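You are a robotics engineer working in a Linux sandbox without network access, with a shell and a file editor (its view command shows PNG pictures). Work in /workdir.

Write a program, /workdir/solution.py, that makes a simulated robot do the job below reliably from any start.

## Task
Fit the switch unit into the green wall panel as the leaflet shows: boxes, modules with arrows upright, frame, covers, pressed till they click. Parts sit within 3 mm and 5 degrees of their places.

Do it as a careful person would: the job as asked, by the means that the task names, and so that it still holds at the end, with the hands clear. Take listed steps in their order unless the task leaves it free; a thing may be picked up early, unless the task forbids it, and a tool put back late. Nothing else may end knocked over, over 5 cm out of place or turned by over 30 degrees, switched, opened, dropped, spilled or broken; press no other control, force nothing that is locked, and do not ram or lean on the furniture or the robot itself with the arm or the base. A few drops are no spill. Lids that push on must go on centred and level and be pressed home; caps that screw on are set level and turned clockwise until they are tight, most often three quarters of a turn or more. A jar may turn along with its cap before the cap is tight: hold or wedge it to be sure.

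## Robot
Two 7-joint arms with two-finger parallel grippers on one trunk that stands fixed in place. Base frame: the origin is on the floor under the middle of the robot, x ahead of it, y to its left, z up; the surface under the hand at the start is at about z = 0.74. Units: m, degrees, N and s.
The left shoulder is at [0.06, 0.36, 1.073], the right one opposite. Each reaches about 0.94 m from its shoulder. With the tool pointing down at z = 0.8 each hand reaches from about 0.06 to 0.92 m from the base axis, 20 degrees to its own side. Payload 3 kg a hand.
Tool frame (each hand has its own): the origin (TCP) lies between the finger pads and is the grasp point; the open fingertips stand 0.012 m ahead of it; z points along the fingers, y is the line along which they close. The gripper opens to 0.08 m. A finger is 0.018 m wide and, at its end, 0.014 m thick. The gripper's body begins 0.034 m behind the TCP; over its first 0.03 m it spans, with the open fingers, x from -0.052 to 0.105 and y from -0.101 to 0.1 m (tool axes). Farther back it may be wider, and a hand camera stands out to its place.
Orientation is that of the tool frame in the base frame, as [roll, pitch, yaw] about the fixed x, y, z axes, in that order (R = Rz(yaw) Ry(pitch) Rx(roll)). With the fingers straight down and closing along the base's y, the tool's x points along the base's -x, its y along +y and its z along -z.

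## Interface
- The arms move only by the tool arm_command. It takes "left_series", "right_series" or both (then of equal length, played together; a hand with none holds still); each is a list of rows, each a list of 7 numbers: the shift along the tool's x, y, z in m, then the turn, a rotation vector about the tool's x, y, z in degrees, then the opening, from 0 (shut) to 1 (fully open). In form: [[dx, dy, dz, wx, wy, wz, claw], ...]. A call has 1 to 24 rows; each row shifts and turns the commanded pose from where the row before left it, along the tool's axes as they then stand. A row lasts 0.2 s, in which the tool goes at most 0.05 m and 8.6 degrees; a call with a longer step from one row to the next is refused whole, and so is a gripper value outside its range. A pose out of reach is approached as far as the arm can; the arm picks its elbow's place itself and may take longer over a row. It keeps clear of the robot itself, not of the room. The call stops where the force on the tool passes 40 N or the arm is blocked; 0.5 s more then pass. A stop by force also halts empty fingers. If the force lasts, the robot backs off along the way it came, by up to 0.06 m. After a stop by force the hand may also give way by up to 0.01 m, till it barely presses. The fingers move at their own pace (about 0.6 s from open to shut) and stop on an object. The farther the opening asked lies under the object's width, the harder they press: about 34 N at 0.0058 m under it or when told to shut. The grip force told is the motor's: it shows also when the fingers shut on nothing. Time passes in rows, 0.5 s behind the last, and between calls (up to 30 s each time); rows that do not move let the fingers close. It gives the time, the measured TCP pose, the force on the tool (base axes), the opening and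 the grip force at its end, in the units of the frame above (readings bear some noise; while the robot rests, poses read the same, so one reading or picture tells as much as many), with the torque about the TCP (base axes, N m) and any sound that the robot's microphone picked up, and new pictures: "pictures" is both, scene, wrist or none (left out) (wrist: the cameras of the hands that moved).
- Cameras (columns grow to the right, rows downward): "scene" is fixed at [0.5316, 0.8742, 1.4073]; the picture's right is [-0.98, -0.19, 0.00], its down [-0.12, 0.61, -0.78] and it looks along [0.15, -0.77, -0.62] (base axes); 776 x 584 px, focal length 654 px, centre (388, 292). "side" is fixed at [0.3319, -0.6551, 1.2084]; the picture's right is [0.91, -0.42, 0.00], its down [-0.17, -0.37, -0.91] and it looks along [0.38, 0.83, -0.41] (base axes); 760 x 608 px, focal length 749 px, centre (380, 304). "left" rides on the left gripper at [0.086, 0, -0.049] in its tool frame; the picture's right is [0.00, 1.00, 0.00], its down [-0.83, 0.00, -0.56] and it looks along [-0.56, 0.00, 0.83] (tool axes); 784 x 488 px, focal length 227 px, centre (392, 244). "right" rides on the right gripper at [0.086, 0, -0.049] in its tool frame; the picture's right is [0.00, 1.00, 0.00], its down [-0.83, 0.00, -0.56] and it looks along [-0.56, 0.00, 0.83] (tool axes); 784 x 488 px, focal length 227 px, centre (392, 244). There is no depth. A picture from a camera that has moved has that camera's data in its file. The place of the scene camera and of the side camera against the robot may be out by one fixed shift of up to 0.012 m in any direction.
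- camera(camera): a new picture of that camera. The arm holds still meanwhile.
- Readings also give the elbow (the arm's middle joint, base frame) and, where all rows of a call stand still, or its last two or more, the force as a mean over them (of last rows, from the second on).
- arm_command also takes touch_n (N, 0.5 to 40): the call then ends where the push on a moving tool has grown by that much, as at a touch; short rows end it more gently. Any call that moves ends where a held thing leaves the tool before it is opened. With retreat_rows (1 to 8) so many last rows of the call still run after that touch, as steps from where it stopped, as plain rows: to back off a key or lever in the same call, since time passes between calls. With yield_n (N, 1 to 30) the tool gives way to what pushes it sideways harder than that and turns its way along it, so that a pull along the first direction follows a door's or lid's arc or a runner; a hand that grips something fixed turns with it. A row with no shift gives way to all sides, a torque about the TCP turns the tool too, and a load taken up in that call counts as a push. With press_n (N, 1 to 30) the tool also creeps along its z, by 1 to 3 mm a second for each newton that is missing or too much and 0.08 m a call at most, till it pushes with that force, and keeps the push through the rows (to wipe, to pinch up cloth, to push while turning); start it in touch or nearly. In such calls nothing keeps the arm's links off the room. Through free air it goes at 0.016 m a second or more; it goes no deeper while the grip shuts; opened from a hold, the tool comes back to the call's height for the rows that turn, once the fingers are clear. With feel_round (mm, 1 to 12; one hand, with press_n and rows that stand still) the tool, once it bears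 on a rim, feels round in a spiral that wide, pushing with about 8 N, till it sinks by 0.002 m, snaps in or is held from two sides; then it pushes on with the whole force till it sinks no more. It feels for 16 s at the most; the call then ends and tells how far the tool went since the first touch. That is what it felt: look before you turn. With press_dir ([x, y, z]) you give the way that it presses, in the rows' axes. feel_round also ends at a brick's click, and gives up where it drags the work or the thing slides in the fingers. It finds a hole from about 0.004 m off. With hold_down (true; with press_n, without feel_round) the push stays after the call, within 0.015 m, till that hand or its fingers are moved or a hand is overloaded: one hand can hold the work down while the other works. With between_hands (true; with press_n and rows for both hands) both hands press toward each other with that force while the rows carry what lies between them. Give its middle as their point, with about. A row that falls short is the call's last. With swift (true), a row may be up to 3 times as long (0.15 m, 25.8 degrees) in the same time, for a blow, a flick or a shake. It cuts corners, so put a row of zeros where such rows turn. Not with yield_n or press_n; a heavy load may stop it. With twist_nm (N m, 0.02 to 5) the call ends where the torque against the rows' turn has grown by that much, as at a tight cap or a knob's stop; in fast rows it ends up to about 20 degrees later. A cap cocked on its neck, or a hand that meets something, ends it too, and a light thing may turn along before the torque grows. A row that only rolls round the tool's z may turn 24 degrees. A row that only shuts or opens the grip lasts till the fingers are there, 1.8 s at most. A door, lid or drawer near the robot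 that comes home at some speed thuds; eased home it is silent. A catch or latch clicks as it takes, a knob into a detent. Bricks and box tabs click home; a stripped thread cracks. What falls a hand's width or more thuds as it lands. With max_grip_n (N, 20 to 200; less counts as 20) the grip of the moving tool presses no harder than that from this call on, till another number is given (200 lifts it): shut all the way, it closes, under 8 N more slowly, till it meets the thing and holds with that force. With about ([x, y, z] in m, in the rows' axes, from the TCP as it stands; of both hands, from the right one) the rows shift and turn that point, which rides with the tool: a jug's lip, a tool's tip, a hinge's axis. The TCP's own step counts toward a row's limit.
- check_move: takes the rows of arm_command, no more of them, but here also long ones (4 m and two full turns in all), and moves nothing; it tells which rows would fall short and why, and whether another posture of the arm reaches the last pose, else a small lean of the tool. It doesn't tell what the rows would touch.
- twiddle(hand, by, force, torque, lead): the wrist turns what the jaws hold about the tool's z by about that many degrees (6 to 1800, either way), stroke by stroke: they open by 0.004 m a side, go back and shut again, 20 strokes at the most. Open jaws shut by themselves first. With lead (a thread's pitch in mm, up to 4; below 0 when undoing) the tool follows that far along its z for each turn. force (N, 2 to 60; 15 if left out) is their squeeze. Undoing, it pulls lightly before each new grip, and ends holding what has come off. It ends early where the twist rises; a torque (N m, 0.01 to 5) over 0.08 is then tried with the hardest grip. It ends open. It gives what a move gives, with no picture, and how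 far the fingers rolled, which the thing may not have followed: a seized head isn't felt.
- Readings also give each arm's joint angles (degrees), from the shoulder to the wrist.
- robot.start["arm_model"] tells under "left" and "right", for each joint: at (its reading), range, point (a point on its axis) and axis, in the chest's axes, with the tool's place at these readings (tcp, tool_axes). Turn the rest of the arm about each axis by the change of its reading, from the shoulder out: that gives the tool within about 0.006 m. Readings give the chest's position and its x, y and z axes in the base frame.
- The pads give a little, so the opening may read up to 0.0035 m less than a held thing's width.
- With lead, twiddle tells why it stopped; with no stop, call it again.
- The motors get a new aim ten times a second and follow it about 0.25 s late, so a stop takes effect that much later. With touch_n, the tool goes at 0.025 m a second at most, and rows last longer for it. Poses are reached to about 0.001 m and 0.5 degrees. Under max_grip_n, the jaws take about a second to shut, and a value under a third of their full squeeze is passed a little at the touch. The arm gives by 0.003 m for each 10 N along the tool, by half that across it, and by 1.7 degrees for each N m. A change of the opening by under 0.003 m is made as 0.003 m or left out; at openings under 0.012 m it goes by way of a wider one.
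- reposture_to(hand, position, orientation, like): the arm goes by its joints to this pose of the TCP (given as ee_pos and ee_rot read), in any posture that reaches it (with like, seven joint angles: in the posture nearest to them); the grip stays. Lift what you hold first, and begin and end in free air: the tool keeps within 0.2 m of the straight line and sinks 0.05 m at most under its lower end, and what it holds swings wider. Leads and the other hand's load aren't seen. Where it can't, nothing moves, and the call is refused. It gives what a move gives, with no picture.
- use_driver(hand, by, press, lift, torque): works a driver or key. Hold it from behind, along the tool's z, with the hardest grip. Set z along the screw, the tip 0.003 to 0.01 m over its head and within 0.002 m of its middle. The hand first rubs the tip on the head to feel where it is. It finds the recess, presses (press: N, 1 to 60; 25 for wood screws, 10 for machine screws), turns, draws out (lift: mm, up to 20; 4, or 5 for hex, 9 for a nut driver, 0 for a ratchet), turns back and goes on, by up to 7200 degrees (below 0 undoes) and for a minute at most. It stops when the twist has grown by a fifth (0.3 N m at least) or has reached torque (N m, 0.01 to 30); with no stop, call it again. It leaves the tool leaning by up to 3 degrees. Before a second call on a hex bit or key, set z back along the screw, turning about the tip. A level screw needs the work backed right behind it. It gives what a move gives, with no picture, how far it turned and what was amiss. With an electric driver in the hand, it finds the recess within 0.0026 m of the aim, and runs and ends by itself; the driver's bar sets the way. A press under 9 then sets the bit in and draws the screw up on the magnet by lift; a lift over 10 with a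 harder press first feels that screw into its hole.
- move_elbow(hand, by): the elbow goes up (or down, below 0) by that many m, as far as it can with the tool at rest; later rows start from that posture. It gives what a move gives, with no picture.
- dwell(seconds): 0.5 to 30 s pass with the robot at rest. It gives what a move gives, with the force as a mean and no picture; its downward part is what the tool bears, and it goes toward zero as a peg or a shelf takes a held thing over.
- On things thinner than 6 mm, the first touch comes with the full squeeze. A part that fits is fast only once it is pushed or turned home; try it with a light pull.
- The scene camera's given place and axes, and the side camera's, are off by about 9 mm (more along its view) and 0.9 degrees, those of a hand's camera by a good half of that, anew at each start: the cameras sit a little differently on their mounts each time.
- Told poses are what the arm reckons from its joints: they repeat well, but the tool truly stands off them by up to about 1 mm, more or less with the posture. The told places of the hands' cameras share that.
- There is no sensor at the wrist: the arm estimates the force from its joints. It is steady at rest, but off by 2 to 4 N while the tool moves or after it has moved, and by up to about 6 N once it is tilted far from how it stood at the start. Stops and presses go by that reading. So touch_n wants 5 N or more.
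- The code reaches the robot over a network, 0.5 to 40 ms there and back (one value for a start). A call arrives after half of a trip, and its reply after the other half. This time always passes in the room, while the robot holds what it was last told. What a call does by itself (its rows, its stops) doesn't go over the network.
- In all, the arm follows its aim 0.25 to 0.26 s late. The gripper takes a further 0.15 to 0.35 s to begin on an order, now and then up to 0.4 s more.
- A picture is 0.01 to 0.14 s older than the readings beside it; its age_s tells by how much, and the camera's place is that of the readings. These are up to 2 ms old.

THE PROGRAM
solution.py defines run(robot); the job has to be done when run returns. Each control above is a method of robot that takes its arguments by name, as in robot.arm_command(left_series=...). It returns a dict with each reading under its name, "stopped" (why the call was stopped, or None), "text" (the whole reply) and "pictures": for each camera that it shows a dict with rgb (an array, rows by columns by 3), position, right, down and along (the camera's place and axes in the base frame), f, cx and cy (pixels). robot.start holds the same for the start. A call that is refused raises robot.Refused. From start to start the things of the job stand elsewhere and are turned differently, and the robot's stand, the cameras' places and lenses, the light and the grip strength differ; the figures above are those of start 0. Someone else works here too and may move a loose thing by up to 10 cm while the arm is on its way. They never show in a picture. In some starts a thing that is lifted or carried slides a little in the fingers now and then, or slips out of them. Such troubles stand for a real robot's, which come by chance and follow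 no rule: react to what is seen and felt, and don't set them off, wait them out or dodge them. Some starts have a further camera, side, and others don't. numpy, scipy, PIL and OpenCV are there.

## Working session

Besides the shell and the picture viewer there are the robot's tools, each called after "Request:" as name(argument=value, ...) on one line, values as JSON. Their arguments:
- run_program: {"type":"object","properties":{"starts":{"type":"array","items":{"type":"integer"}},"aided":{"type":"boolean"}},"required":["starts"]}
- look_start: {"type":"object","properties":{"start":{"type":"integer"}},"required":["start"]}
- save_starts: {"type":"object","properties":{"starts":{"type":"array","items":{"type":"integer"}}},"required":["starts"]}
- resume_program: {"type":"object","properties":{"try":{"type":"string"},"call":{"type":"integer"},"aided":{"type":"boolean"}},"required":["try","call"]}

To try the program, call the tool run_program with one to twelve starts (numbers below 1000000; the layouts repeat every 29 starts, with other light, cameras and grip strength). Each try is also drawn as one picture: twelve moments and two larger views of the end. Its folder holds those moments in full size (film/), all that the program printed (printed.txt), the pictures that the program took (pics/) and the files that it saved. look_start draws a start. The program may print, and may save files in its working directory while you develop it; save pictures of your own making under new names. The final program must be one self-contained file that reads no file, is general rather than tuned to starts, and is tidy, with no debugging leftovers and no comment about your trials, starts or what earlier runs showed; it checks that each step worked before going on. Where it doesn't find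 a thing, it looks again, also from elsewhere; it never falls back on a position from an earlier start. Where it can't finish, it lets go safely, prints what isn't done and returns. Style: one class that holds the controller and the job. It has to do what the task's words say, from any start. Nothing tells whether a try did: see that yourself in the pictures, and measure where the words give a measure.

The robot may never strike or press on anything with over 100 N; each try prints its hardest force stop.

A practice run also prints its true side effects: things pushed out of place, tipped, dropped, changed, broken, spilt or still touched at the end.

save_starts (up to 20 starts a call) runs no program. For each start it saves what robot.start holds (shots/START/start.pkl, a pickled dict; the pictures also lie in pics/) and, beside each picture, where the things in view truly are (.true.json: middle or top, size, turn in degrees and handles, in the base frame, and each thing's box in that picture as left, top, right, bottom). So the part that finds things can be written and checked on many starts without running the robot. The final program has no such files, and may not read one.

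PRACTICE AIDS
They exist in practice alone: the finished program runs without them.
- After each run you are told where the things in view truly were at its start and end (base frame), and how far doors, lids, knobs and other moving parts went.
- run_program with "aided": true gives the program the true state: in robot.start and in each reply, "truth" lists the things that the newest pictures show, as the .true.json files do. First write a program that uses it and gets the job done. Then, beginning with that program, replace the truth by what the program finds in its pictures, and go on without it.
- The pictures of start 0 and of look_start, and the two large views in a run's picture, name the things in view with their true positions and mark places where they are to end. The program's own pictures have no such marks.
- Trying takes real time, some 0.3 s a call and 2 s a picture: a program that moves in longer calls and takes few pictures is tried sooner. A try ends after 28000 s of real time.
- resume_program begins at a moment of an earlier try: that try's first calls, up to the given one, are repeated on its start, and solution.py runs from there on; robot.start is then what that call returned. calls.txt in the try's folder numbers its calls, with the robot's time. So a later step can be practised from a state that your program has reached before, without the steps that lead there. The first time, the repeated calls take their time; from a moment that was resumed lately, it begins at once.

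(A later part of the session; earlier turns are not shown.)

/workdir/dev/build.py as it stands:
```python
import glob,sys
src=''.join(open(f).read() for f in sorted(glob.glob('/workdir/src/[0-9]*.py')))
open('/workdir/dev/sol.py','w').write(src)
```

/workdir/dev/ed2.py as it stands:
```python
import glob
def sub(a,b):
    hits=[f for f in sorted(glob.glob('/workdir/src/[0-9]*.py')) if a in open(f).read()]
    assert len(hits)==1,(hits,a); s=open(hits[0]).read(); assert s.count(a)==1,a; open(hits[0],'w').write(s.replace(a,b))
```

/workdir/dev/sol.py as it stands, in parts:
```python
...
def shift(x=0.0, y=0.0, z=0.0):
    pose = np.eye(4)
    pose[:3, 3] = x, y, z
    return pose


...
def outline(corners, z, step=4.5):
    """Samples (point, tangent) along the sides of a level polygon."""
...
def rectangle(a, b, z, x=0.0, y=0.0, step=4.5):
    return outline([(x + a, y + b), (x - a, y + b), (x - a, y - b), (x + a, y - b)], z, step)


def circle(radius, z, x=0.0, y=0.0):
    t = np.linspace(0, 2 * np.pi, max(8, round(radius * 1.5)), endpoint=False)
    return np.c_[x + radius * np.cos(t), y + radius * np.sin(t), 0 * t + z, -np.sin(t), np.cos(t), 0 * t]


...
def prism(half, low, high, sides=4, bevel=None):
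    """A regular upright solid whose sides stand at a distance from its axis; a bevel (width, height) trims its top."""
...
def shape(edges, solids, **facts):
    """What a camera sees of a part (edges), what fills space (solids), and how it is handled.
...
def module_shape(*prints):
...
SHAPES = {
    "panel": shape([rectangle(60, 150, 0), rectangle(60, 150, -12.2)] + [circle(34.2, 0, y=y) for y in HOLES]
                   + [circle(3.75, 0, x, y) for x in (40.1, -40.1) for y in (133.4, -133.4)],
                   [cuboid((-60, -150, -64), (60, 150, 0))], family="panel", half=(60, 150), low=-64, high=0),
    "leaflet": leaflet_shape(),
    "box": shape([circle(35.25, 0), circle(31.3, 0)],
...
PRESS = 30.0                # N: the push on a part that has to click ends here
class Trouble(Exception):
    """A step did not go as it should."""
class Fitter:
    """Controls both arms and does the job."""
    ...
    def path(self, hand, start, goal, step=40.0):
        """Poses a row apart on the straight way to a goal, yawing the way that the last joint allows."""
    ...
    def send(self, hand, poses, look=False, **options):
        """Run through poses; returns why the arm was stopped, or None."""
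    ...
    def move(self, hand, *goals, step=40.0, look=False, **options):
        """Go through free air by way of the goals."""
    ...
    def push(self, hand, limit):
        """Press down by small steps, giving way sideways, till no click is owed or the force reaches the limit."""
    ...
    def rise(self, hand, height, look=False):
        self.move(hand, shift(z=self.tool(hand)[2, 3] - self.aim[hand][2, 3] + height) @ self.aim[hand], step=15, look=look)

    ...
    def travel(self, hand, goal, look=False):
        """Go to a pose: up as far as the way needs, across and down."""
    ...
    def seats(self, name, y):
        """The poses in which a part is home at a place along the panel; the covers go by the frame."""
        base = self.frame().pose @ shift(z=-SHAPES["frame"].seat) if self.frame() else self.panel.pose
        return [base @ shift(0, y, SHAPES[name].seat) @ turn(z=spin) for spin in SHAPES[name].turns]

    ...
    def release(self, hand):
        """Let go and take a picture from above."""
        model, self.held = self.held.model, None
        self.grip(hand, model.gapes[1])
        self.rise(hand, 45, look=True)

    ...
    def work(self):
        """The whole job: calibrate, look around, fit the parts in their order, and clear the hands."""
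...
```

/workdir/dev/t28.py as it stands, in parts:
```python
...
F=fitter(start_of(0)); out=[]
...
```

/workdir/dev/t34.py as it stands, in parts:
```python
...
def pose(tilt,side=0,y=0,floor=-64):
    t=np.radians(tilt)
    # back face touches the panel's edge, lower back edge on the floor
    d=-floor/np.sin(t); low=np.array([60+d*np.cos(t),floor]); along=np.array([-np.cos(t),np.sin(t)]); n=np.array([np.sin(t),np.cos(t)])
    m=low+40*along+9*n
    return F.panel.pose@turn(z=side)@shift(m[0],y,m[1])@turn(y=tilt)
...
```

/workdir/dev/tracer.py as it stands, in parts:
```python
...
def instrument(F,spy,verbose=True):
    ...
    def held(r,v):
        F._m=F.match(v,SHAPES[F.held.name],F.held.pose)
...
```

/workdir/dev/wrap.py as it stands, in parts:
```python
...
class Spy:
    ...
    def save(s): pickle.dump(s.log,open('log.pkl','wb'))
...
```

```bash
cd /workdir && python3 - <<'EOF'
import sys; sys.path.insert(0,'/workdir/dev')
from ed2 import sub
sub('''    slots = [rectangle(1.5, 4.5, 0, x=s * 29.8) for s in (1, -1)] + [rectangle(4.5, 1.5, 0, y=s * 29.8) for s in (1, -1)]
    edges = [rectangle(35.2, 35.2, 0), rectangle(21.2, 21.2, 0), rectangle(21.2, 21.2, 9), *slots]
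    if prints:
        edges += [rectangle(19, 19, 12), outline([(17.7, 0), (11.9, 4.6), (11.9, -4.6)], 12, 3), *prints]
    solids = [prism(35.2, -1.5, 0), prism(21.2, 0, 12, bevel=(2.2, 3)), prism(27, -28, -1.5, 8)]
    return shape(edges, solids, family="module", half=(35.2, 35.2), low=-28, high=12, seat=2.2,
                 width=42.4, tip=1.0,''','''    slots = [rectangle(1.5, 4.5, 0, x=s * 29.5) for s in (1, -1)] + [rectangle(4.5, 1.5, 0, y=s * 29.5) for s in (1, -1)]
    edges = [rectangle(35, 35, 0), rectangle(21, 21, 0), rectangle(21, 21, 9), *slots]
    if prints:
        edges += [rectangle(18.5, 18.5, 12), outline([(17.5, 0), (11.8, 4.5), (11.8, -4.5)], 12, 3), *prints]
    solids = [prism(35, -1.5, 0), prism(21, 0, 12, bevel=(2.5, 3)), prism(27, -28, -1.5, 8)]
    return shape(edges, solids, family="module", half=(35, 35), low=-28, high=12, seat=2.7,
                 width=42.0, tip=0.5,''')
sub('module_shape(rectangle(8.3, 7.4, 12, x=1.0))','module_shape(rectangle(8.2, 7.3, 12, x=1.0))')
sub('module_shape(circle(7.4, 12, x=1.1), circle(2.95, 12, x=1.1))','module_shape(circle(7.3, 12, x=1.1), circle(2.9, 12, x=1.1))')
sub('module_shape(circle(2.2, 12, y=9.6), circle(2.2, 12, y=-9.6))','module_shape(circle(2.2, 12, y=9.5), circle(2.2, 12, y=-9.5))')
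sub('rectangle(35.2, 35.2, -1.5, step=9)','rectangle(35, 35, -1.5, step=9)')
sub('MODULE_ALL_ROUND, width=70.4)','MODULE_ALL_ROUND, width=70.0)')
sub('''        self.owed = 0                                             # catches that have yet to click, or have let go again
''','''        self.clicks = 0                                           # heard so far
        self.owed = 0                                             # catches that have yet to click, or have let go again
''')
sub('''            self.owed += heard.count("pop") - heard.count("snap") - heard.count("click")
''','''            clicks = heard.count("snap") + heard.count("click")
            self.clicks += clicks
            self.owed += heard.count("pop") - clicks
''')
sub('''        """Carry the held part to its seat and put it in; if it meets a rim, lift it and try anew, a little to the side."""
        hand, part, model = self.hand, self.held, self.held.model
        self.travel(hand, self.seats(part.name, y)[plan.seat] @ shift(z=model.entry + 16) @ part.grasp, look=True)
        outward = np.array([0, 0.8 * np.sign(y) * (model.family == "module")])     # keeps a plate off its neighbour's
        miss = self.lower(y, plan.seat, outward)
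        for nudge in ((0, 0), (0.6, 0), (-0.6, 0), (0, 0.6), (0, -0.6), (0, 0)):
            if miss > 2.7 and self.owed > 0:
                above = self.seats(part.name, y)[plan.seat] @ shift(z=model.stops[0] + 2)
                self.move(hand, above @ part.grasp, step=8, look=True)
                miss = self.lower(y, plan.seat, outward + nudge)
        if miss > 5 and self.owed > 0:
            raise Trouble(f"the {part.name} does not go into its seat")
''','''        """Carry the held part to its seat and put it in; a module is pressed home from the hold.

        If the part meets a rim, or the module does not click, it is lifted and tried anew, a little to the side.
        """
        hand, part, model, clicks = self.hand, self.held, self.held.model, self.clicks
        module = model.family == "module"
        outward = np.array([0, 0.8 * np.sign(y) * module])      # keeps a plate off its neighbour's
        nudges = (1.2 if module else 0.6) * np.array([(0, 0), (0, 0), (1, 0), (-1, 0), (0, 1), (0, -1), (0, 0)])
        self.travel(hand, self.seats(part.name, y)[plan.seat] @ shift(z=model.entry + 16) @ part.grasp, look=True)
        for attempt, nudge in enumerate(nudges):
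            if attempt:
                above = self.seats(part.name, y)[plan.seat] @ shift(z=model.stops[0] + 2)
                self.move(hand, above @ part.grasp, step=8, look=True)
            miss = self.lower(y, plan.seat, outward + nudge)
            if module and miss < 3.5:
                self.push(hand, PRESS)
                self.rise(hand, 0)
            if self.clicks > clicks or miss < 2.7 and not module:
                return
        if miss > 5:
            raise Trouble(f"the {part.name} does not go into its seat")
''')
sub('''        """Put a part into its seat; a module is pressed home from the hold."""''','''        """Put a part into its seat, by way of a free spot if it can't be taken as it has to go in."""''')
sub('''        if SHAPES[name].family == "module":
            self.push(self.hand, PRESS)
            self.rise(self.hand, 0)
        self.release(self.hand)
''','''        self.release(self.hand)
''')
sub('''        if SHAPES[part.name].family == "module" and part.hole:      # draws its plate off its neighbour's
            self.push(hand, 7)
            self.send(hand, [shift(*np.sign(part.hole) * way * part.pose[:3, 1]) @ self.aim[hand] for way in (0.7, 1.4, 2)])
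''','''        if SHAPES[part.name].family == "module":      # draws it to the middle of its box, and off its neighbour's plate
            way = part.pose[:3, :2] @ ((0, 0.8 * np.sign(part.hole)) - part.offset[:2])
            self.push(hand, 7)
            self.send(hand, [shift(*share * way) @ self.aim[hand] for share in (0.4, 0.8, 1.2)])
''')
sub('''        if square and norm(part.offset[:2]) < 3 and part.offset[2] < model.proud:
            return part
''','''        if square and norm(part.offset[:2]) < 3 + (model.family == "module") and part.offset[2] < model.proud:
            self.loose = [other for other in self.loose if norm((other.pose - part.pose)[:3, 3]) > 10]
            return part
''')
EOF
python3 dev/build.py; cat > dev/exp15.py <<'EOF'
"""dev only: sets modules in off centre, to practise the retry (in the hand, or by fingertip)"""
import contextlib, traceback, os, sys
from sol import *
from wrap import Spy
from tracer import instrument
def run(robot):
    spy=Spy(robot); F=Fitter(spy); spy.fitter=F; instrument(F,spy); out=open('trace.txt','w',buffering=1)
    n=int(os.getcwd().split('start')[-1]); rng=np.random.default_rng(n); del F.todo[6:]
    lower,insert,errors=F.lower,F.insert,{}
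    def l(y,number,nudge):
        if F.held.model.family=='module':
            if y not in errors:
                a=rng.uniform(0,2*np.pi); errors[y]=rng.uniform(2.0,3.0)*np.array([np.cos(a),np.sin(a)]); print('ERROR',F.held.name,errors[y].round(1))
            nudge=nudge+errors[y]
        r=lower(y,number,nudge)
        if F.held.model.family=='module': print('  lowered',np.round(nudge,1),'miss %.1f'%r)
        return r
    F.lower=l
    def i(plan,y):
        if n%3 or F.held.model.family!='module' or y in errors: return insert(plan,y)
        F.travel(F.hand,F.seats(F.held.name,y)[plan.seat]@shift(z=43)@F.held.grasp,look=True)
        F.lower(y,plan.seat,np.array([0,.8*np.sign(y)])); print('  let go unpressed')
    F.insert=i
    with contextlib.redirect_stdout(out):
        try: F.work()
        except Exception: traceback.print_exc(file=out)
    spy.save()
    for l in open('trace.txt'):
        if not l.startswith(('[','  ','ERROR')): print(l[:110].rstrip())
EOF
cat > solution.py <<'EOF'
import sys; sys.path.insert(0,'/workdir/dev')
from exp15 import run
EOF
```

```text
(no output)
```

Request:
run_program(starts=[6006,6013,6014,6015,6016,6018], aided=true)

```text
start 6006: the program ran to its end; ended at 360 s after 186 calls; force stops 0; side effects: none; picture: runs/073_start6006/film.png
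truly, at the start (base frame, m): grey triple frame middle [0.8, 0.0, 0.764], turned -90.0 degrees; orange cavity box middle [0.625, 0.217, 0.775], turned -90.0 degrees; orange cavity box middle [0.625, 0.32, 0.775], turned -90.0 degrees; orange cavity box middle [0.73, 0.217, 0.775], turned -90.0 degrees; black switch module middle [0.579, -0.35, 0.772], turned 107.0 degrees; rocker cover middle [0.718, 0.33, 0.761], turned 88.0 degrees; blue dimmer module middle [0.803, -0.212, 0.772], turned 88.0 degrees; knob cover middle [0.788, -0.317, 0.764], turned -164.0 degrees; red socket module middle [0.532, -0.145, 0.76], turned 81.0 degrees; socket cover middle [0.868, 0.193, 0.757], turned 175.0 degrees; green wall panel middle [0.65, 0.0, 0.784], turned -90.0 degrees; switch kit board middle [0.71, 0.0, 0.75], turned -90.0 degrees
truly, at the end (base frame, m): grey triple frame middle [0.8, 0.0, 0.764], turned -90.0 degrees; orange cavity box middle [0.652, -0.073, 0.794], turned -120.0 degrees; orange cavity box middle [0.651, -0.002, 0.794], turned -109.0 degrees; orange cavity box middle [0.651, 0.069, 0.794], turned -89.0 degrees; black switch module middle [0.651, 0.069, 0.811], turned -90.0 degrees; rocker cover middle [0.718, 0.33, 0.761], turned 88.0 degrees; blue dimmer module middle [0.651, -0.002, 0.811], turned -90.0 degrees; knob cover middle [0.788, -0.317, 0.764], turned -164.0 degrees; red socket module middle [0.652, -0.073, 0.811], turned -90.0 degrees; socket cover middle [0.868, 0.193, 0.757], turned 175.0 degrees

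start 6013: the program ran to its end; ended at 367 s after 217 calls; force stops 0; side effects: none; picture: runs/073_start6013/film.png
truly, at the start (base frame, m): grey triple frame middle [0.75, 0.15, 0.764], turned -90.0 degrees; orange cavity box middle [0.575, 0.367, 0.775], turned -90.0 degrees; orange cavity box middle [0.649, 0.47, 0.775], turned -127.0 degrees; orange cavity box middle [0.68, 0.367, 0.775], turned -90.0 degrees; black switch module middle [0.487, -0.079, 0.76], turned 29.0 degrees; rocker cover middle [0.742, 0.453, 0.761], turned 180.0 degrees; blue dimmer module middle [0.79, -0.036, 0.772], turned 161.0 degrees; knob cover middle [0.636, -0.165, 0.764], turned -179.0 degrees; red socket module middle [0.476, -0.18, 0.76], turned -83.0 degrees; socket cover middle [0.765, 0.32, 0.761], turned -90.0 degrees; green wall panel middle [0.6, 0.15, 0.784], turned -90.0 degrees; switch kit board middle [0.66, 0.15, 0.75], turned -90.0 degrees
truly, at the end (base frame, m): grey triple frame middle [0.75, 0.15, 0.764], turned -90.0 degrees; orange cavity box middle [0.601, 0.078, 0.794], turned -117.0 degrees; orange cavity box middle [0.601, 0.22, 0.794], turned -148.0 degrees; orange cavity box middle [0.601, 0.149, 0.794], turned -115.0 degrees; black switch module middle [0.601, 0.22, 0.811], turned -90.0 degrees; rocker cover middle [0.742, 0.453, 0.761], turned 180.0 degrees; blue dimmer module middle [0.601, 0.149, 0.811], turned -90.0 degrees; knob cover middle [0.636, -0.165, 0.764], turned -179.0 degrees; red socket module middle [0.601, 0.078, 0.811], turned -90.0 degrees; socket cover middle [0.765, 0.32, 0.761], turned -90.0 degrees

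start 6014: the program ran to its end; ended at 481 s after 351 calls; force stops 1, the hardest at 40 N; side effects: none; picture: runs/073_start6014/film.png
truly, at the start (base frame, m): grey triple frame middle [0.8, 0.1, 0.764], turned -90.0 degrees; orange cavity box middle [0.625, 0.317, 0.775], turned -90.0 degrees; orange cavity box middle [0.69, 0.42, 0.775], turned -91.0 degrees; orange cavity box middle [0.73, 0.317, 0.775], turned -90.0 degrees; black switch module middle [0.616, -0.238, 0.772], turned 99.0 degrees; rocker cover middle [0.874, 0.377, 0.756], turned -29.0 degrees; blue dimmer module middle [0.76, -0.083, 0.772], turned 1.0 degrees; knob cover middle [0.808, -0.25, 0.764], turned 149.0 degrees; red socket module middle [0.546, -0.114, 0.766], turned -81.0 degrees; socket cover middle [0.815, 0.27, 0.761], turned -90.0 degrees; green wall panel middle [0.65, 0.1, 0.784], turned -90.0 degrees; switch kit board middle [0.71, 0.1, 0.75], turned -90.0 degrees
truly, at the end (base frame, m): grey triple frame middle [0.8, 0.1, 0.764], turned -90.0 degrees; orange cavity box middle [0.651, 0.172, 0.794], turned -92.0 degrees; orange cavity box middle [0.652, 0.101, 0.794], turned -125.0 degrees; orange cavity box middle [0.652, 0.03, 0.794], turned -114.0 degrees; black switch module middle [0.651, 0.172, 0.811], turned -90.0 degrees; rocker cover middle [0.875, 0.377, 0.756], turned -29.0 degrees; blue dimmer module middle [0.652, 0.101, 0.811], turned -90.0 degrees; knob cover middle [0.808, -0.25, 0.764], turned 149.0 degrees; red socket module middle [0.652, 0.03, 0.811], turned -90.0 degrees; socket cover middle [0.815, 0.27, 0.761], turned -90.0 degrees

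start 6015: the program ran to its end; ended at 390 s after 198 calls; force stops 0; side effects: none; picture: runs/073_start6015/film.png
truly, at the start (base frame, m): grey triple frame middle [0.75, 0.15, 0.764], turned -90.0 degrees; orange cavity box middle [0.575, 0.367, 0.775], turned -90.0 degrees; orange cavity box middle [0.679, 0.475, 0.775], turned 36.0 degrees; orange cavity box middle [0.68, 0.367, 0.775], turned -90.0 degrees; black switch module middle [0.552, -0.191, 0.772], turned -52.0 degrees; rocker cover middle [0.791, 0.466, 0.761], turned -10.0 degrees; blue dimmer module middle [0.64, -0.081, 0.772], turned -161.0 degrees; knob cover middle [0.752, -0.209, 0.764], turned -179.0 degrees; red socket module middle [0.506, -0.08, 0.768], turned -33.0 degrees; socket cover middle [0.765, 0.32, 0.761], turned -90.0 degrees; green wall panel middle [0.6, 0.15, 0.784], turned -90.0 degrees
truly, at the end (base frame, m): grey triple frame middle [0.75, 0.15, 0.764], turned -90.0 degrees; orange cavity box middle [0.6, 0.079, 0.794], turned -124.0 degrees; orange cavity box middle [0.6, 0.15, 0.794], turned 2.0 degrees; orange cavity box middle [0.6, 0.221, 0.794], turned -117.0 degrees; black switch module middle [0.6, 0.221, 0.811], turned -91.0 degrees; rocker cover middle [0.791, 0.466, 0.761], turned -10.0 degrees; blue dimmer module middle [0.6, 0.15, 0.811], turned -91.0 degrees; knob cover middle [0.752, -0.209, 0.764], turned -179.0 degrees; red socket module middle [0.6, 0.079, 0.811], turned -90.0 degrees; socket cover middle [0.765, 0.32, 0.761], turned -90.0 degrees
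Trying again: the left hand was stopped: stopped in row 7 (left hand): the held thing left the tool; the comma

start 6016: the program ran to its end; ended at 386 s after 229 calls; force stops 0; side effects: none; picture: runs/073_start6016/film.png
truly, at the start (base frame, m): grey triple frame middle [0.75, 0.0, 0.764], turned -90.0 degrees; orange cavity box middle [0.575, 0.217, 0.775], turned -90.0 degrees; orange cavity box middle [0.559, 0.323, 0.775], turned 164.0 degrees; orange cavity box middle [0.68, 0.217, 0.775], turned -90.0 degrees; black switch module middle [0.528, -0.343, 0.772], turned -109.0 degrees; rocker cover middle [0.697, 0.326, 0.761], turned -40.0 degrees; blue dimmer module middle [0.75, -0.238, 0.772], turned 176.0 degrees; knob cover middle [0.664, -0.359, 0.764], turned 127.0 degrees; red socket module middle [0.487, -0.209, 0.76], turned 1.0 degrees; socket cover middle [0.765, 0.17, 0.761], turned -90.0 degrees; green wall panel middle [0.6, 0.0, 0.784], turned -90.0 degrees; switch kit board middle [0.66, 0.0, 0.75], turned -90.0 degrees
truly, at the end (base frame, m): grey triple frame middle [0.75, 0.0, 0.764], turned -90.0 degrees; orange cavity box middle [0.602, -0.072, 0.794], turned -122.0 degrees; orange cavity box middle [0.603, -0.001, 0.794], turned 131.0 degrees; orange cavity box middle [0.603, 0.07, 0.794], turned -117.0 degrees; black switch module middle [0.603, 0.07, 0.811], turned -90.0 degrees; rocker cover middle [0.697, 0.326, 0.761], turned -40.0 degrees; blue dimmer module middle [0.603, -0.001, 0.811], turned -90.0 degrees; knob cover middle [0.664, -0.359, 0.764], turned 127.0 degrees; red socket module middle [0.602, -0.072, 0.811], turned -90.0 degrees; socket cover middle [0.765, 0.17, 0.761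], turned -90.0 degrees
truly, parts that move: white mailer tuck flap turns from 90 (shut) to 0 (open) degrees: -0 at the start, -0 to -0 on the way, -0 at the end

start 6018: the program ran to its end; ended at 374 s after 209 calls; force stops 0; side effects: none; picture: runs/073_start6018/film.png
truly, at the start (base frame, m): grey triple frame middle [0.8, 0.0, 0.764], turned -90.0 degrees; orange cavity box middle [0.625, 0.217, 0.775], turned -90.0 degrees; orange cavity box middle [0.625, 0.32, 0.775], turned -90.0 degrees; orange cavity box middle [0.73, 0.217, 0.775], turned -90.0 degrees; black switch module middle [0.556, -0.339, 0.768], turned 28.0 degrees; rocker cover middle [0.73, 0.315, 0.761], turned -90.0 degrees; blue dimmer module middle [0.802, -0.206, 0.772], turned -150.0 degrees; knob cover middle [0.783, -0.344, 0.764], turned -164.0 degrees; red socket module middle [0.536, -0.232, 0.76], turned 91.0 degrees; socket cover middle [0.848, 0.212, 0.761], turned -42.0 degrees; green wall panel middle [0.65, 0.0, 0.784], turned -90.0 degrees; switch kit board middle [0.71, 0.0, 0.75], turned -90.0 degrees
truly, at the end (base frame, m): grey triple frame middle [0.8, 0.0, 0.764], turned -90.0 degrees; orange cavity box middle [0.649, -0.072, 0.794], turned -122.0 degrees; orange cavity box middle [0.65, 0.07, 0.794], turned -115.0 degrees; orange cavity box middle [0.65, -0.001, 0.794], turned -115.0 degrees; black switch module middle [0.65, 0.07, 0.811], turned -90.0 degrees; rocker cover middle [0.73, 0.315, 0.761], turned -90.0 degrees; blue dimmer module middle [0.65, -0.001, 0.811], turned -90.0 degrees; knob cover middle [0.783, -0.344, 0.764], turned -164.0 degrees; red socket module middle [0.649, -0.072, 0.811], turned -90.0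 degrees; socket cover middle [0.848, 0.212, 0.761], turned -42.0 degrees
```

```bash
cd /workdir && cp dev/final_v4.py solution.py; for d in runs/073_*; do echo == $d; awk '/ERROR/{f=1} f' $d/trace.txt | grep "ERROR\|lowered\|push\|seat\|Trying\|let go\|limit\|pop" | sed 's/^\[[0-9]* [0-9]*s\]//' | cut -c1-100; done
```

```text
== runs/073_start6006
ERROR dimmer module [-0.8 -2.9]
  lowered [-0.8 -2.9] miss 1.4
  let go unpressed
   seat dimmer module ('0.35 -0.17 1.20 0.22 0.20 -0.17', 0.8)
    push 1 F [-3.6 -1.2  8. ] z 844.2
    push 0 F [-4.9 -3.2 20.2] z 843.2
   seat dimmer module ('0.20 -0.26 0.23 0.29 0.10 -0.19', 0.76)
ERROR switch module [ 1.7 -2.1]
  lowered [ 1.7 -1.3] miss -0.2
  let go unpressed
   seat switch module ('2.16 -1.06 -0.86 0.53 0.62 -0.29', 0.73)
    push 1 F [-3.   0.   6.5] z 843.2
    push 0 F [-2.4 -6.1 19.2] z 843.0
   seat switch module ('-0.13 -0.12 -0.08 0.06 0.18 0.08', 0.8)
ERROR socket module [1.6 1.4]
  lowered [1.6 0.6] miss 1.3
  let go unpressed
   seat socket module ('-0.10 -0.31 0.70 -0.03 -0.84 -0.25', 0.73)
    push 1 F [-0.6 -2.3  6.9] z 844.2
    push 0 F [-5.5 -4.6 24.2] z 843.2
   seat socket module ('-0.19 -0.27 -0.27 0.03 0.30 -0.11', 0.79)
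== runs/073_start6013
ERROR dimmer module [-2.8  0.1]
  lowered [-2.8  0.1] miss 1.0
    push 0 F [ 0.7 -4.7 19.6] z 832.1
   seat dimmer module ('-0.03 0.02 -0.29 0.06 -0.02 -0.25', 0.8)
ERROR switch module [ 1.5 -1.8]
  lowered [ 1.5 -1. ] miss 1.3
    push 0 F [-6.1  3.3 15.8] z 831.8
   seat switch module ('-0.01 -0.26 0.07 -1.19 0.01 -0.60', 0.86)
ERROR socket module [2.3 0.3]
  lowered [ 2.3 -0.5] miss 0.8
    push 1 F [-2.5  2.9 30.6] z 831.4
  lowered [ 2.3 -0.5] miss 1.3
    push 1 F [-3.4  3.7 30.5] z 831.4
  lowered [ 3.5 -0.5] miss inf
  lowered [ 1.1 -0.5] miss 1.3
    push 0 F [-6.5  4.2 18.8] z 831.6
   seat socket module ('-0.07 -0.08 -0.12 0.23 0.27 -0.18', 0.94)
== runs/073_start6014
ERROR dimmer module [ 3.  -0.1]
  lowered [ 3.  -0.1] miss inf
  lowered [ 3.  -0.1] miss inf
  lowered [ 4.2 -0.1] miss inf
  lowered [ 1.8 -0.1] miss 0.9
    push 0 F [-6.5 -5.3 21.1] z 831.5
   seat dimmer module ('0.00 -0.12 -0.19 -0.11 0.20 -0.13', 0.87)
ERROR switch module [-1.7  1.4]
  lowered [-1.7  2.2] miss 1.7
    push 1 F [-0.8 -3.2 31.1] z 834.2
  lowered [-1.7  2.2] miss 1.2
    push 1 F [-3.4 -3.8 30.7] z 833.9
  lowered [-0.5  2.2] miss 1.5
    push 1 F [-2.4 -3.2 30.9] z 833.6
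  lowered [-2.9  2.2] miss 1.2
    push 1 F [-1.9 -5.4 31.1] z 833.1
  lowered [-1.7  3.4] miss inf
  lowered [-1.7  1. ] miss 1.3
    push 0 F [-1.  -6.7 18.3] z 833.4
   seat switch module ('-0.02 0.03 0.09 0.04 0.21 0.04', 0.86)
ERROR socket module [ 0.2 -2.3]
  lowered [ 0.2 -3.1] miss 0.9
    push 1 F [-3.4 -4.5 33.1] z 831.1
  lowered [ 0.2 -3.1] miss 0.8
      call 306 t 435.5 | stopped in row 1 (right hand): the force on the tool passed its limit at 40
    push 1 F [0.1 0.  2.1] z 831.1
  lowered [ 1.4 -3.1] miss 0.8
    push 1 F [-4.9 -1.2 30.6] z 831.2
  lowered [-1.  -3.1] miss 0.9
    push 0 F [-1.6  0.6 18.6] z 831.3
   seat socket module ('-0.10 -0.17 -0.10 0.02 0.17 -0.27', 0.86)
== runs/073_start6015
ERROR dimmer module [ 2.1 -1.6]
  lowered [ 2.1 -1.6] miss 1.1
  let go unpressed
   seat dimmer module ('2.19 -0.42 1.15 -0.06 -0.07 0.50', 0.86)
    push 1 F [-0.3 -0.4  8. ] z 844.2
    push 0 F [ 1.1 -2.8 20.5] z 843.0
   seat dimmer module ('0.04 0.06 -0.01 0.10 0.02 -0.86', 0.88)
Trying again: the left hand was stopped: stopped in row 7 (left hand): the held thing left the tool;
   seat switch module None
ERROR switch module [1.8 1.5]
  lowered [1.8 2.3] miss 0.7
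  let go unpressed
   seat switch module ('1.42 2.31 1.18 -0.05 0.07 0.09', 0.89)
    push 1 F [ 0.7 -0.7  8. ] z 844.2
    push 0 F [-1.8  3.3 18. ] z 843.0
   seat switch module ('-0.00 0.42 0.13 0.26 0.05 -0.52', 0.88)
ERROR socket module [-1.6  1.2]
  lowered [-1.6  0.4] miss 1.4
  let go unpressed
   seat socket module ('-0.35 0.04 1.05 0.25 0.01 0.07', 0.88)
    push 1 F [0.  1.8 7.8] z 844.1
    push 0 F [-4.4 -1.  16.3] z 843.0
   seat socket module ('-0.04 0.19 -0.25 -0.00 0.16 -0.09', 0.9)
== runs/073_start6016
ERROR dimmer module [-2.1  1.3]
  lowered [-2.1  1.3] miss inf
  lowered [-2.1  1.3] miss 1.0
    push 1 F [-4.3 -4.  30.4] z 831.5
  lowered [-0.9  1.3] miss 1.5
    push 0 F [-2.4 -7.4 19.8] z 831.8
   seat dimmer module ('-0.16 -0.24 -0.25 0.18 0.10 0.23', 0.89)
ERROR switch module [ 1.9 -2.3]
  lowered [ 1.9 -1.5] miss 1.1
    push 0 F [-6.  -1.9 19.5] z 831.7
   seat switch module ('-0.00 -0.10 -0.09 0.02 0.03 0.05', 0.94)
ERROR socket module [2.5 0. ]
  lowered [ 2.5 -0.8] miss inf
  lowered [ 2.5 -0.8] miss 1.3
    push 1 F [-2.1 -1.2 30.1] z 831.5
  lowered [ 3.7 -0.8] miss inf
  lowered [ 1.3 -0.8] miss 1.1
    push 0 F [-4.3  0.3 19.6] z 831.8
   seat socket module ('-0.09 -0.06 -0.18 -0.21 0.14 -0.32', 0.91)
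== runs/073_start6018
ERROR dimmer module [-1.9  0.8]
  lowered [-1.9  0.8] miss 1.1
  let go unpressed
   seat dimmer module ('0.42 -0.10 1.31 0.02 -0.24 0.21', 0.83)
    push 1 F [-3.  -2.3  8.4] z 844.5
    push 0 F [-5.6 -4.4 20.4] z 843.1
   seat dimmer module ('0.14 -0.13 0.14 0.19 -0.14 0.17', 0.86)
ERROR switch module [1.6 1.6]
  lowered [1.6 2.4] miss 1.4
  let go unpressed
   seat switch module ('-0.07 2.04 3.05 -0.47 1.09 -0.43', 0.63)
    push 1 F [-1.5 -1.3  7.1] z 844.4
    push 1 F [-4.8 -2.7 30.6] z 843.0
   seat switch module ('-0.04 -0.26 -0.42 0.09 0.05 -0.54', 0.93)
    push 1 F [-1.2 -2.5  8. ] z 843.2
    push 0 F [-3.8 -6.3 21.1] z 843.4
   seat switch module ('0.18 -0.02 -0.17 -0.20 -0.21 -0.08', 0.93)
ERROR socket module [-2.  -1.1]
  lowered [-2.  -1.9] miss 0.9
  let go unpressed
   seat socket module ('-0.02 -0.21 1.02 0.05 0.13 0.18', 0.86)
    push 1 F [0.1 0.1 7.5] z 844.5
    push 0 F [-7.4 -3.5 20. ] z 843.3
   seat socket module ('-0.01 -0.19 -0.02 -0.02 0.29 0.19', 0.9)
```

```bash
cd /workdir && python3 dev/build.py && cp dev/sol.py dev/final_v5.py && cp dev/final_v5.py solution.py && cp -r src src_bak9 && python3 -m py_compile solution.py && (python3 -m pyflakes solution.py 2>&1 | head); awk 'length>130' solution.py | wc -l; grep -n "open(\|pickle\|truth\|import " solution.py; diff dev/final_v4.py solution.py | grep '^>' | cut -c1-140
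```

```text
python3.13: No module named pyflakes
0
6:from collections import Counter
7:from contextlib import suppress
8:from itertools import islice, product
9:from types import SimpleNamespace as Record
11:import cv2
12:import numpy as np
13:from numpy.linalg import inv, norm
14:from scipy.spatial.transform import Rotation
>     leans: how the hand may lean on it;  lean: how far with a firm hold;
>     holds: the turns and the places along y at which it is taken;  period: the turn after which its outline repeats.
>     facts = {"holds": list(product((0, 90, 180, 270), [0])), "leans": range(-30, 36, 5), "period": 90, **facts}
>     slots = [rectangle(1.5, 4.5, 0, x=s * 29.5) for s in (1, -1)] + [rectangle(4.5, 1.5, 0, y=s * 29.5) for s in (1, -1)]
>     edges = [rectangle(35, 35, 0), rectangle(21, 21, 0), rectangle(21, 21, 9), *slots]
>         edges += [rectangle(18.5, 18.5, 12), outline([(17.5, 0), (11.8, 4.5), (11.8, -4.5)], 12, 3), *prints]
>     solids = [prism(35, -1.5, 0), prism(21, 0, 12, bevel=(2.5, 3)), prism(27, -28, -1.5, 8)]
>     return shape(edges, solids, family="module", half=(35, 35), low=-28, high=12, seat=2.7,
>                  width=42.0, tip=0.5, gapes=(62, 50), landing=0, turns=(0,), entry=27, stops=(31, 5), proud=20, lean=30)
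>                  holds=list(product((0, 180), (-PITCH / 2, PITCH / 2))), leans=range(-30, 61, 5), period=180)
>     "switch module": module_shape(rectangle(8.2, 7.3, 12, x=1.0)),
>     "dimmer module": module_shape(circle(7.3, 12, x=1.1), circle(2.9, 12, x=1.1)),
>     "socket module": module_shape(circle(2.2, 12, y=9.5), circle(2.2, 12, y=-9.5)),
> MODULE_ALL_ROUND = [SHAPES["module"].edges, rectangle(35, 35, -1.5, step=9), octagon(22.5, -28)]
>     "fallen module": fallen_shape("module", turn(y=72), MODULE_ALL_ROUND, width=70.0),
> # Where the frame lies on its rests or leans steeply, the fingers can reach right through it for a firmer hold.
>         self.clicks = 0                                           # heard so far
>             clicks = heard.count("snap") + heard.count("click")
>             self.clicks += clicks
>             self.owed += heard.count("pop") - clicks
>     def propped(self, view):
>         """The best pose, with its score, of a frame that leans steeply on each of the panel's long sides."""
>         model, others = SHAPES["frame"], self.fixed_solids()
>         for side in (0, 180):
>             rim = self.panel.pose @ turn(z=side) @ shift(SHAPES["panel"].half[0])
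>             guesses = [rim @ turn(y=tilt) @ shift(32, 0, -model.low) @ turn(z=spin)
>                        for tilt, spin in product(range(35, 86, 5), (0, -6, 6))]
>             guesses = [guess for guess in guesses if self.shows(view, Record(name="frame", pose=guess), 520, 68)]
>             if guesses:
>                 rough = self.search(view, model, guesses, grid(range(-18, 19, 3), range(-120, 121, 4), [0]), others)
>                 pose = self.lock_on(view, model, rough, (8, 8, 5, 8, 8, 8), others)[1]
>                 yield self.score(view, model, pose), pose, "frame"
> 
>     def candidates(self, view, family):
>         """What may be a part of a family in a picture: its score, its pose and how it lies."""
>         tipped = [kind for kind in TIPPED if family in self.upset and family in kind]
>         behind = self.solids_of(self.leaflet) if self.leaflet else []
>         points = self.blobs(view, family)
>         around = apply(inv(self.panel.pose @ shift(-100)), points)[:, :2]
>         points = points[~hidden(points, self.eye(view)[:3, 3], behind) & (abs(around) < (440, 520)).all(1)]
>         seats = [self.seats(name, y)[0][:3, 3] for name, y in self.todo[:1] if family in name]
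>         for point in [*points[:8], *(seat for seat in seats if self.project(view, seat[None])[1][0])]:
>             best = *self.fit_blob(view, family, point), family
>             for kind in tipped * bool(best[0] < 0.76):
>                 best = best_of([best, (*self.fit_blob(view, kind, point), kind)])
>             yield best
>         if family == "frame" and family in self.upset:
>             yield from self.propped(view)
> 
>         found = []
>             for score, pose, kind in self.candidates(view, family):
>         for (spin, y), lean in product(model.holds, model.leans):
>         on_rests = "frame" not in self.upset and 26 < part.pose[2, 3] - self.table < 34
>         raised = part.name == "frame" and (on_rests or 32 < angle(part.pose[:3, 2], UP) < 73)
>                 if spare > 2 and max(angle(-pose[:3, 2], UP) for pose in (pick, place)) < 44:
>         if square and norm(part.offset[:2]) < 3 + (model.family == "module") and part.offset[2] < model.proud:
>             self.loose = [other for other in self.loose if norm((other.pose - part.pose)[:3, 3]) > 10]
>         """Carry the held part to its seat and put it in; a module is pressed home from the hold.
> 
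>         If the part meets a rim, or the module does not click, it is lifted and tried anew, a little to the side.
>         """
>         hand, part, model, clicks = self.hand, self.held, self.held.model, self.clicks
>         module = model.family == "module"
>         outward = np.array([0, 0.8 * np.sign(y) * module])      # keeps a plate off its neighbour's
>         nudges = (1.2 if module else 0.6) * np.array([(0, 0), (0, 0), (1, 0), (-1, 0), (0, 1), (0, -1), (0, 0)])
>         for attempt, nudge in enumerate(nudges):
>             if attempt:
>             miss = self.lower(y, plan.seat, outward + nudge)
>             if module and miss < 3.5:
>                 self.push(hand, PRESS)
>                 self.rise(hand, 0)
>             if self.clicks > clicks or miss < 2.7 and not module:
>                 return
>         if miss > 5:
>         if SHAPES[part.name].family == "module":      # draws it to the middle of its box, and off its neighbour's plate
>             way = part.pose[:3, :2] @ ((0, 0.8 * np.sign(part.hole)) - part.offset[:2])
>             self.send(hand, [shift(*share * way) @ self.aim[hand] for share in (0.4, 0.8, 1.2)])
>         """Put a part into its seat, by way of a free spot if it can't be taken as it has to go in."""
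```

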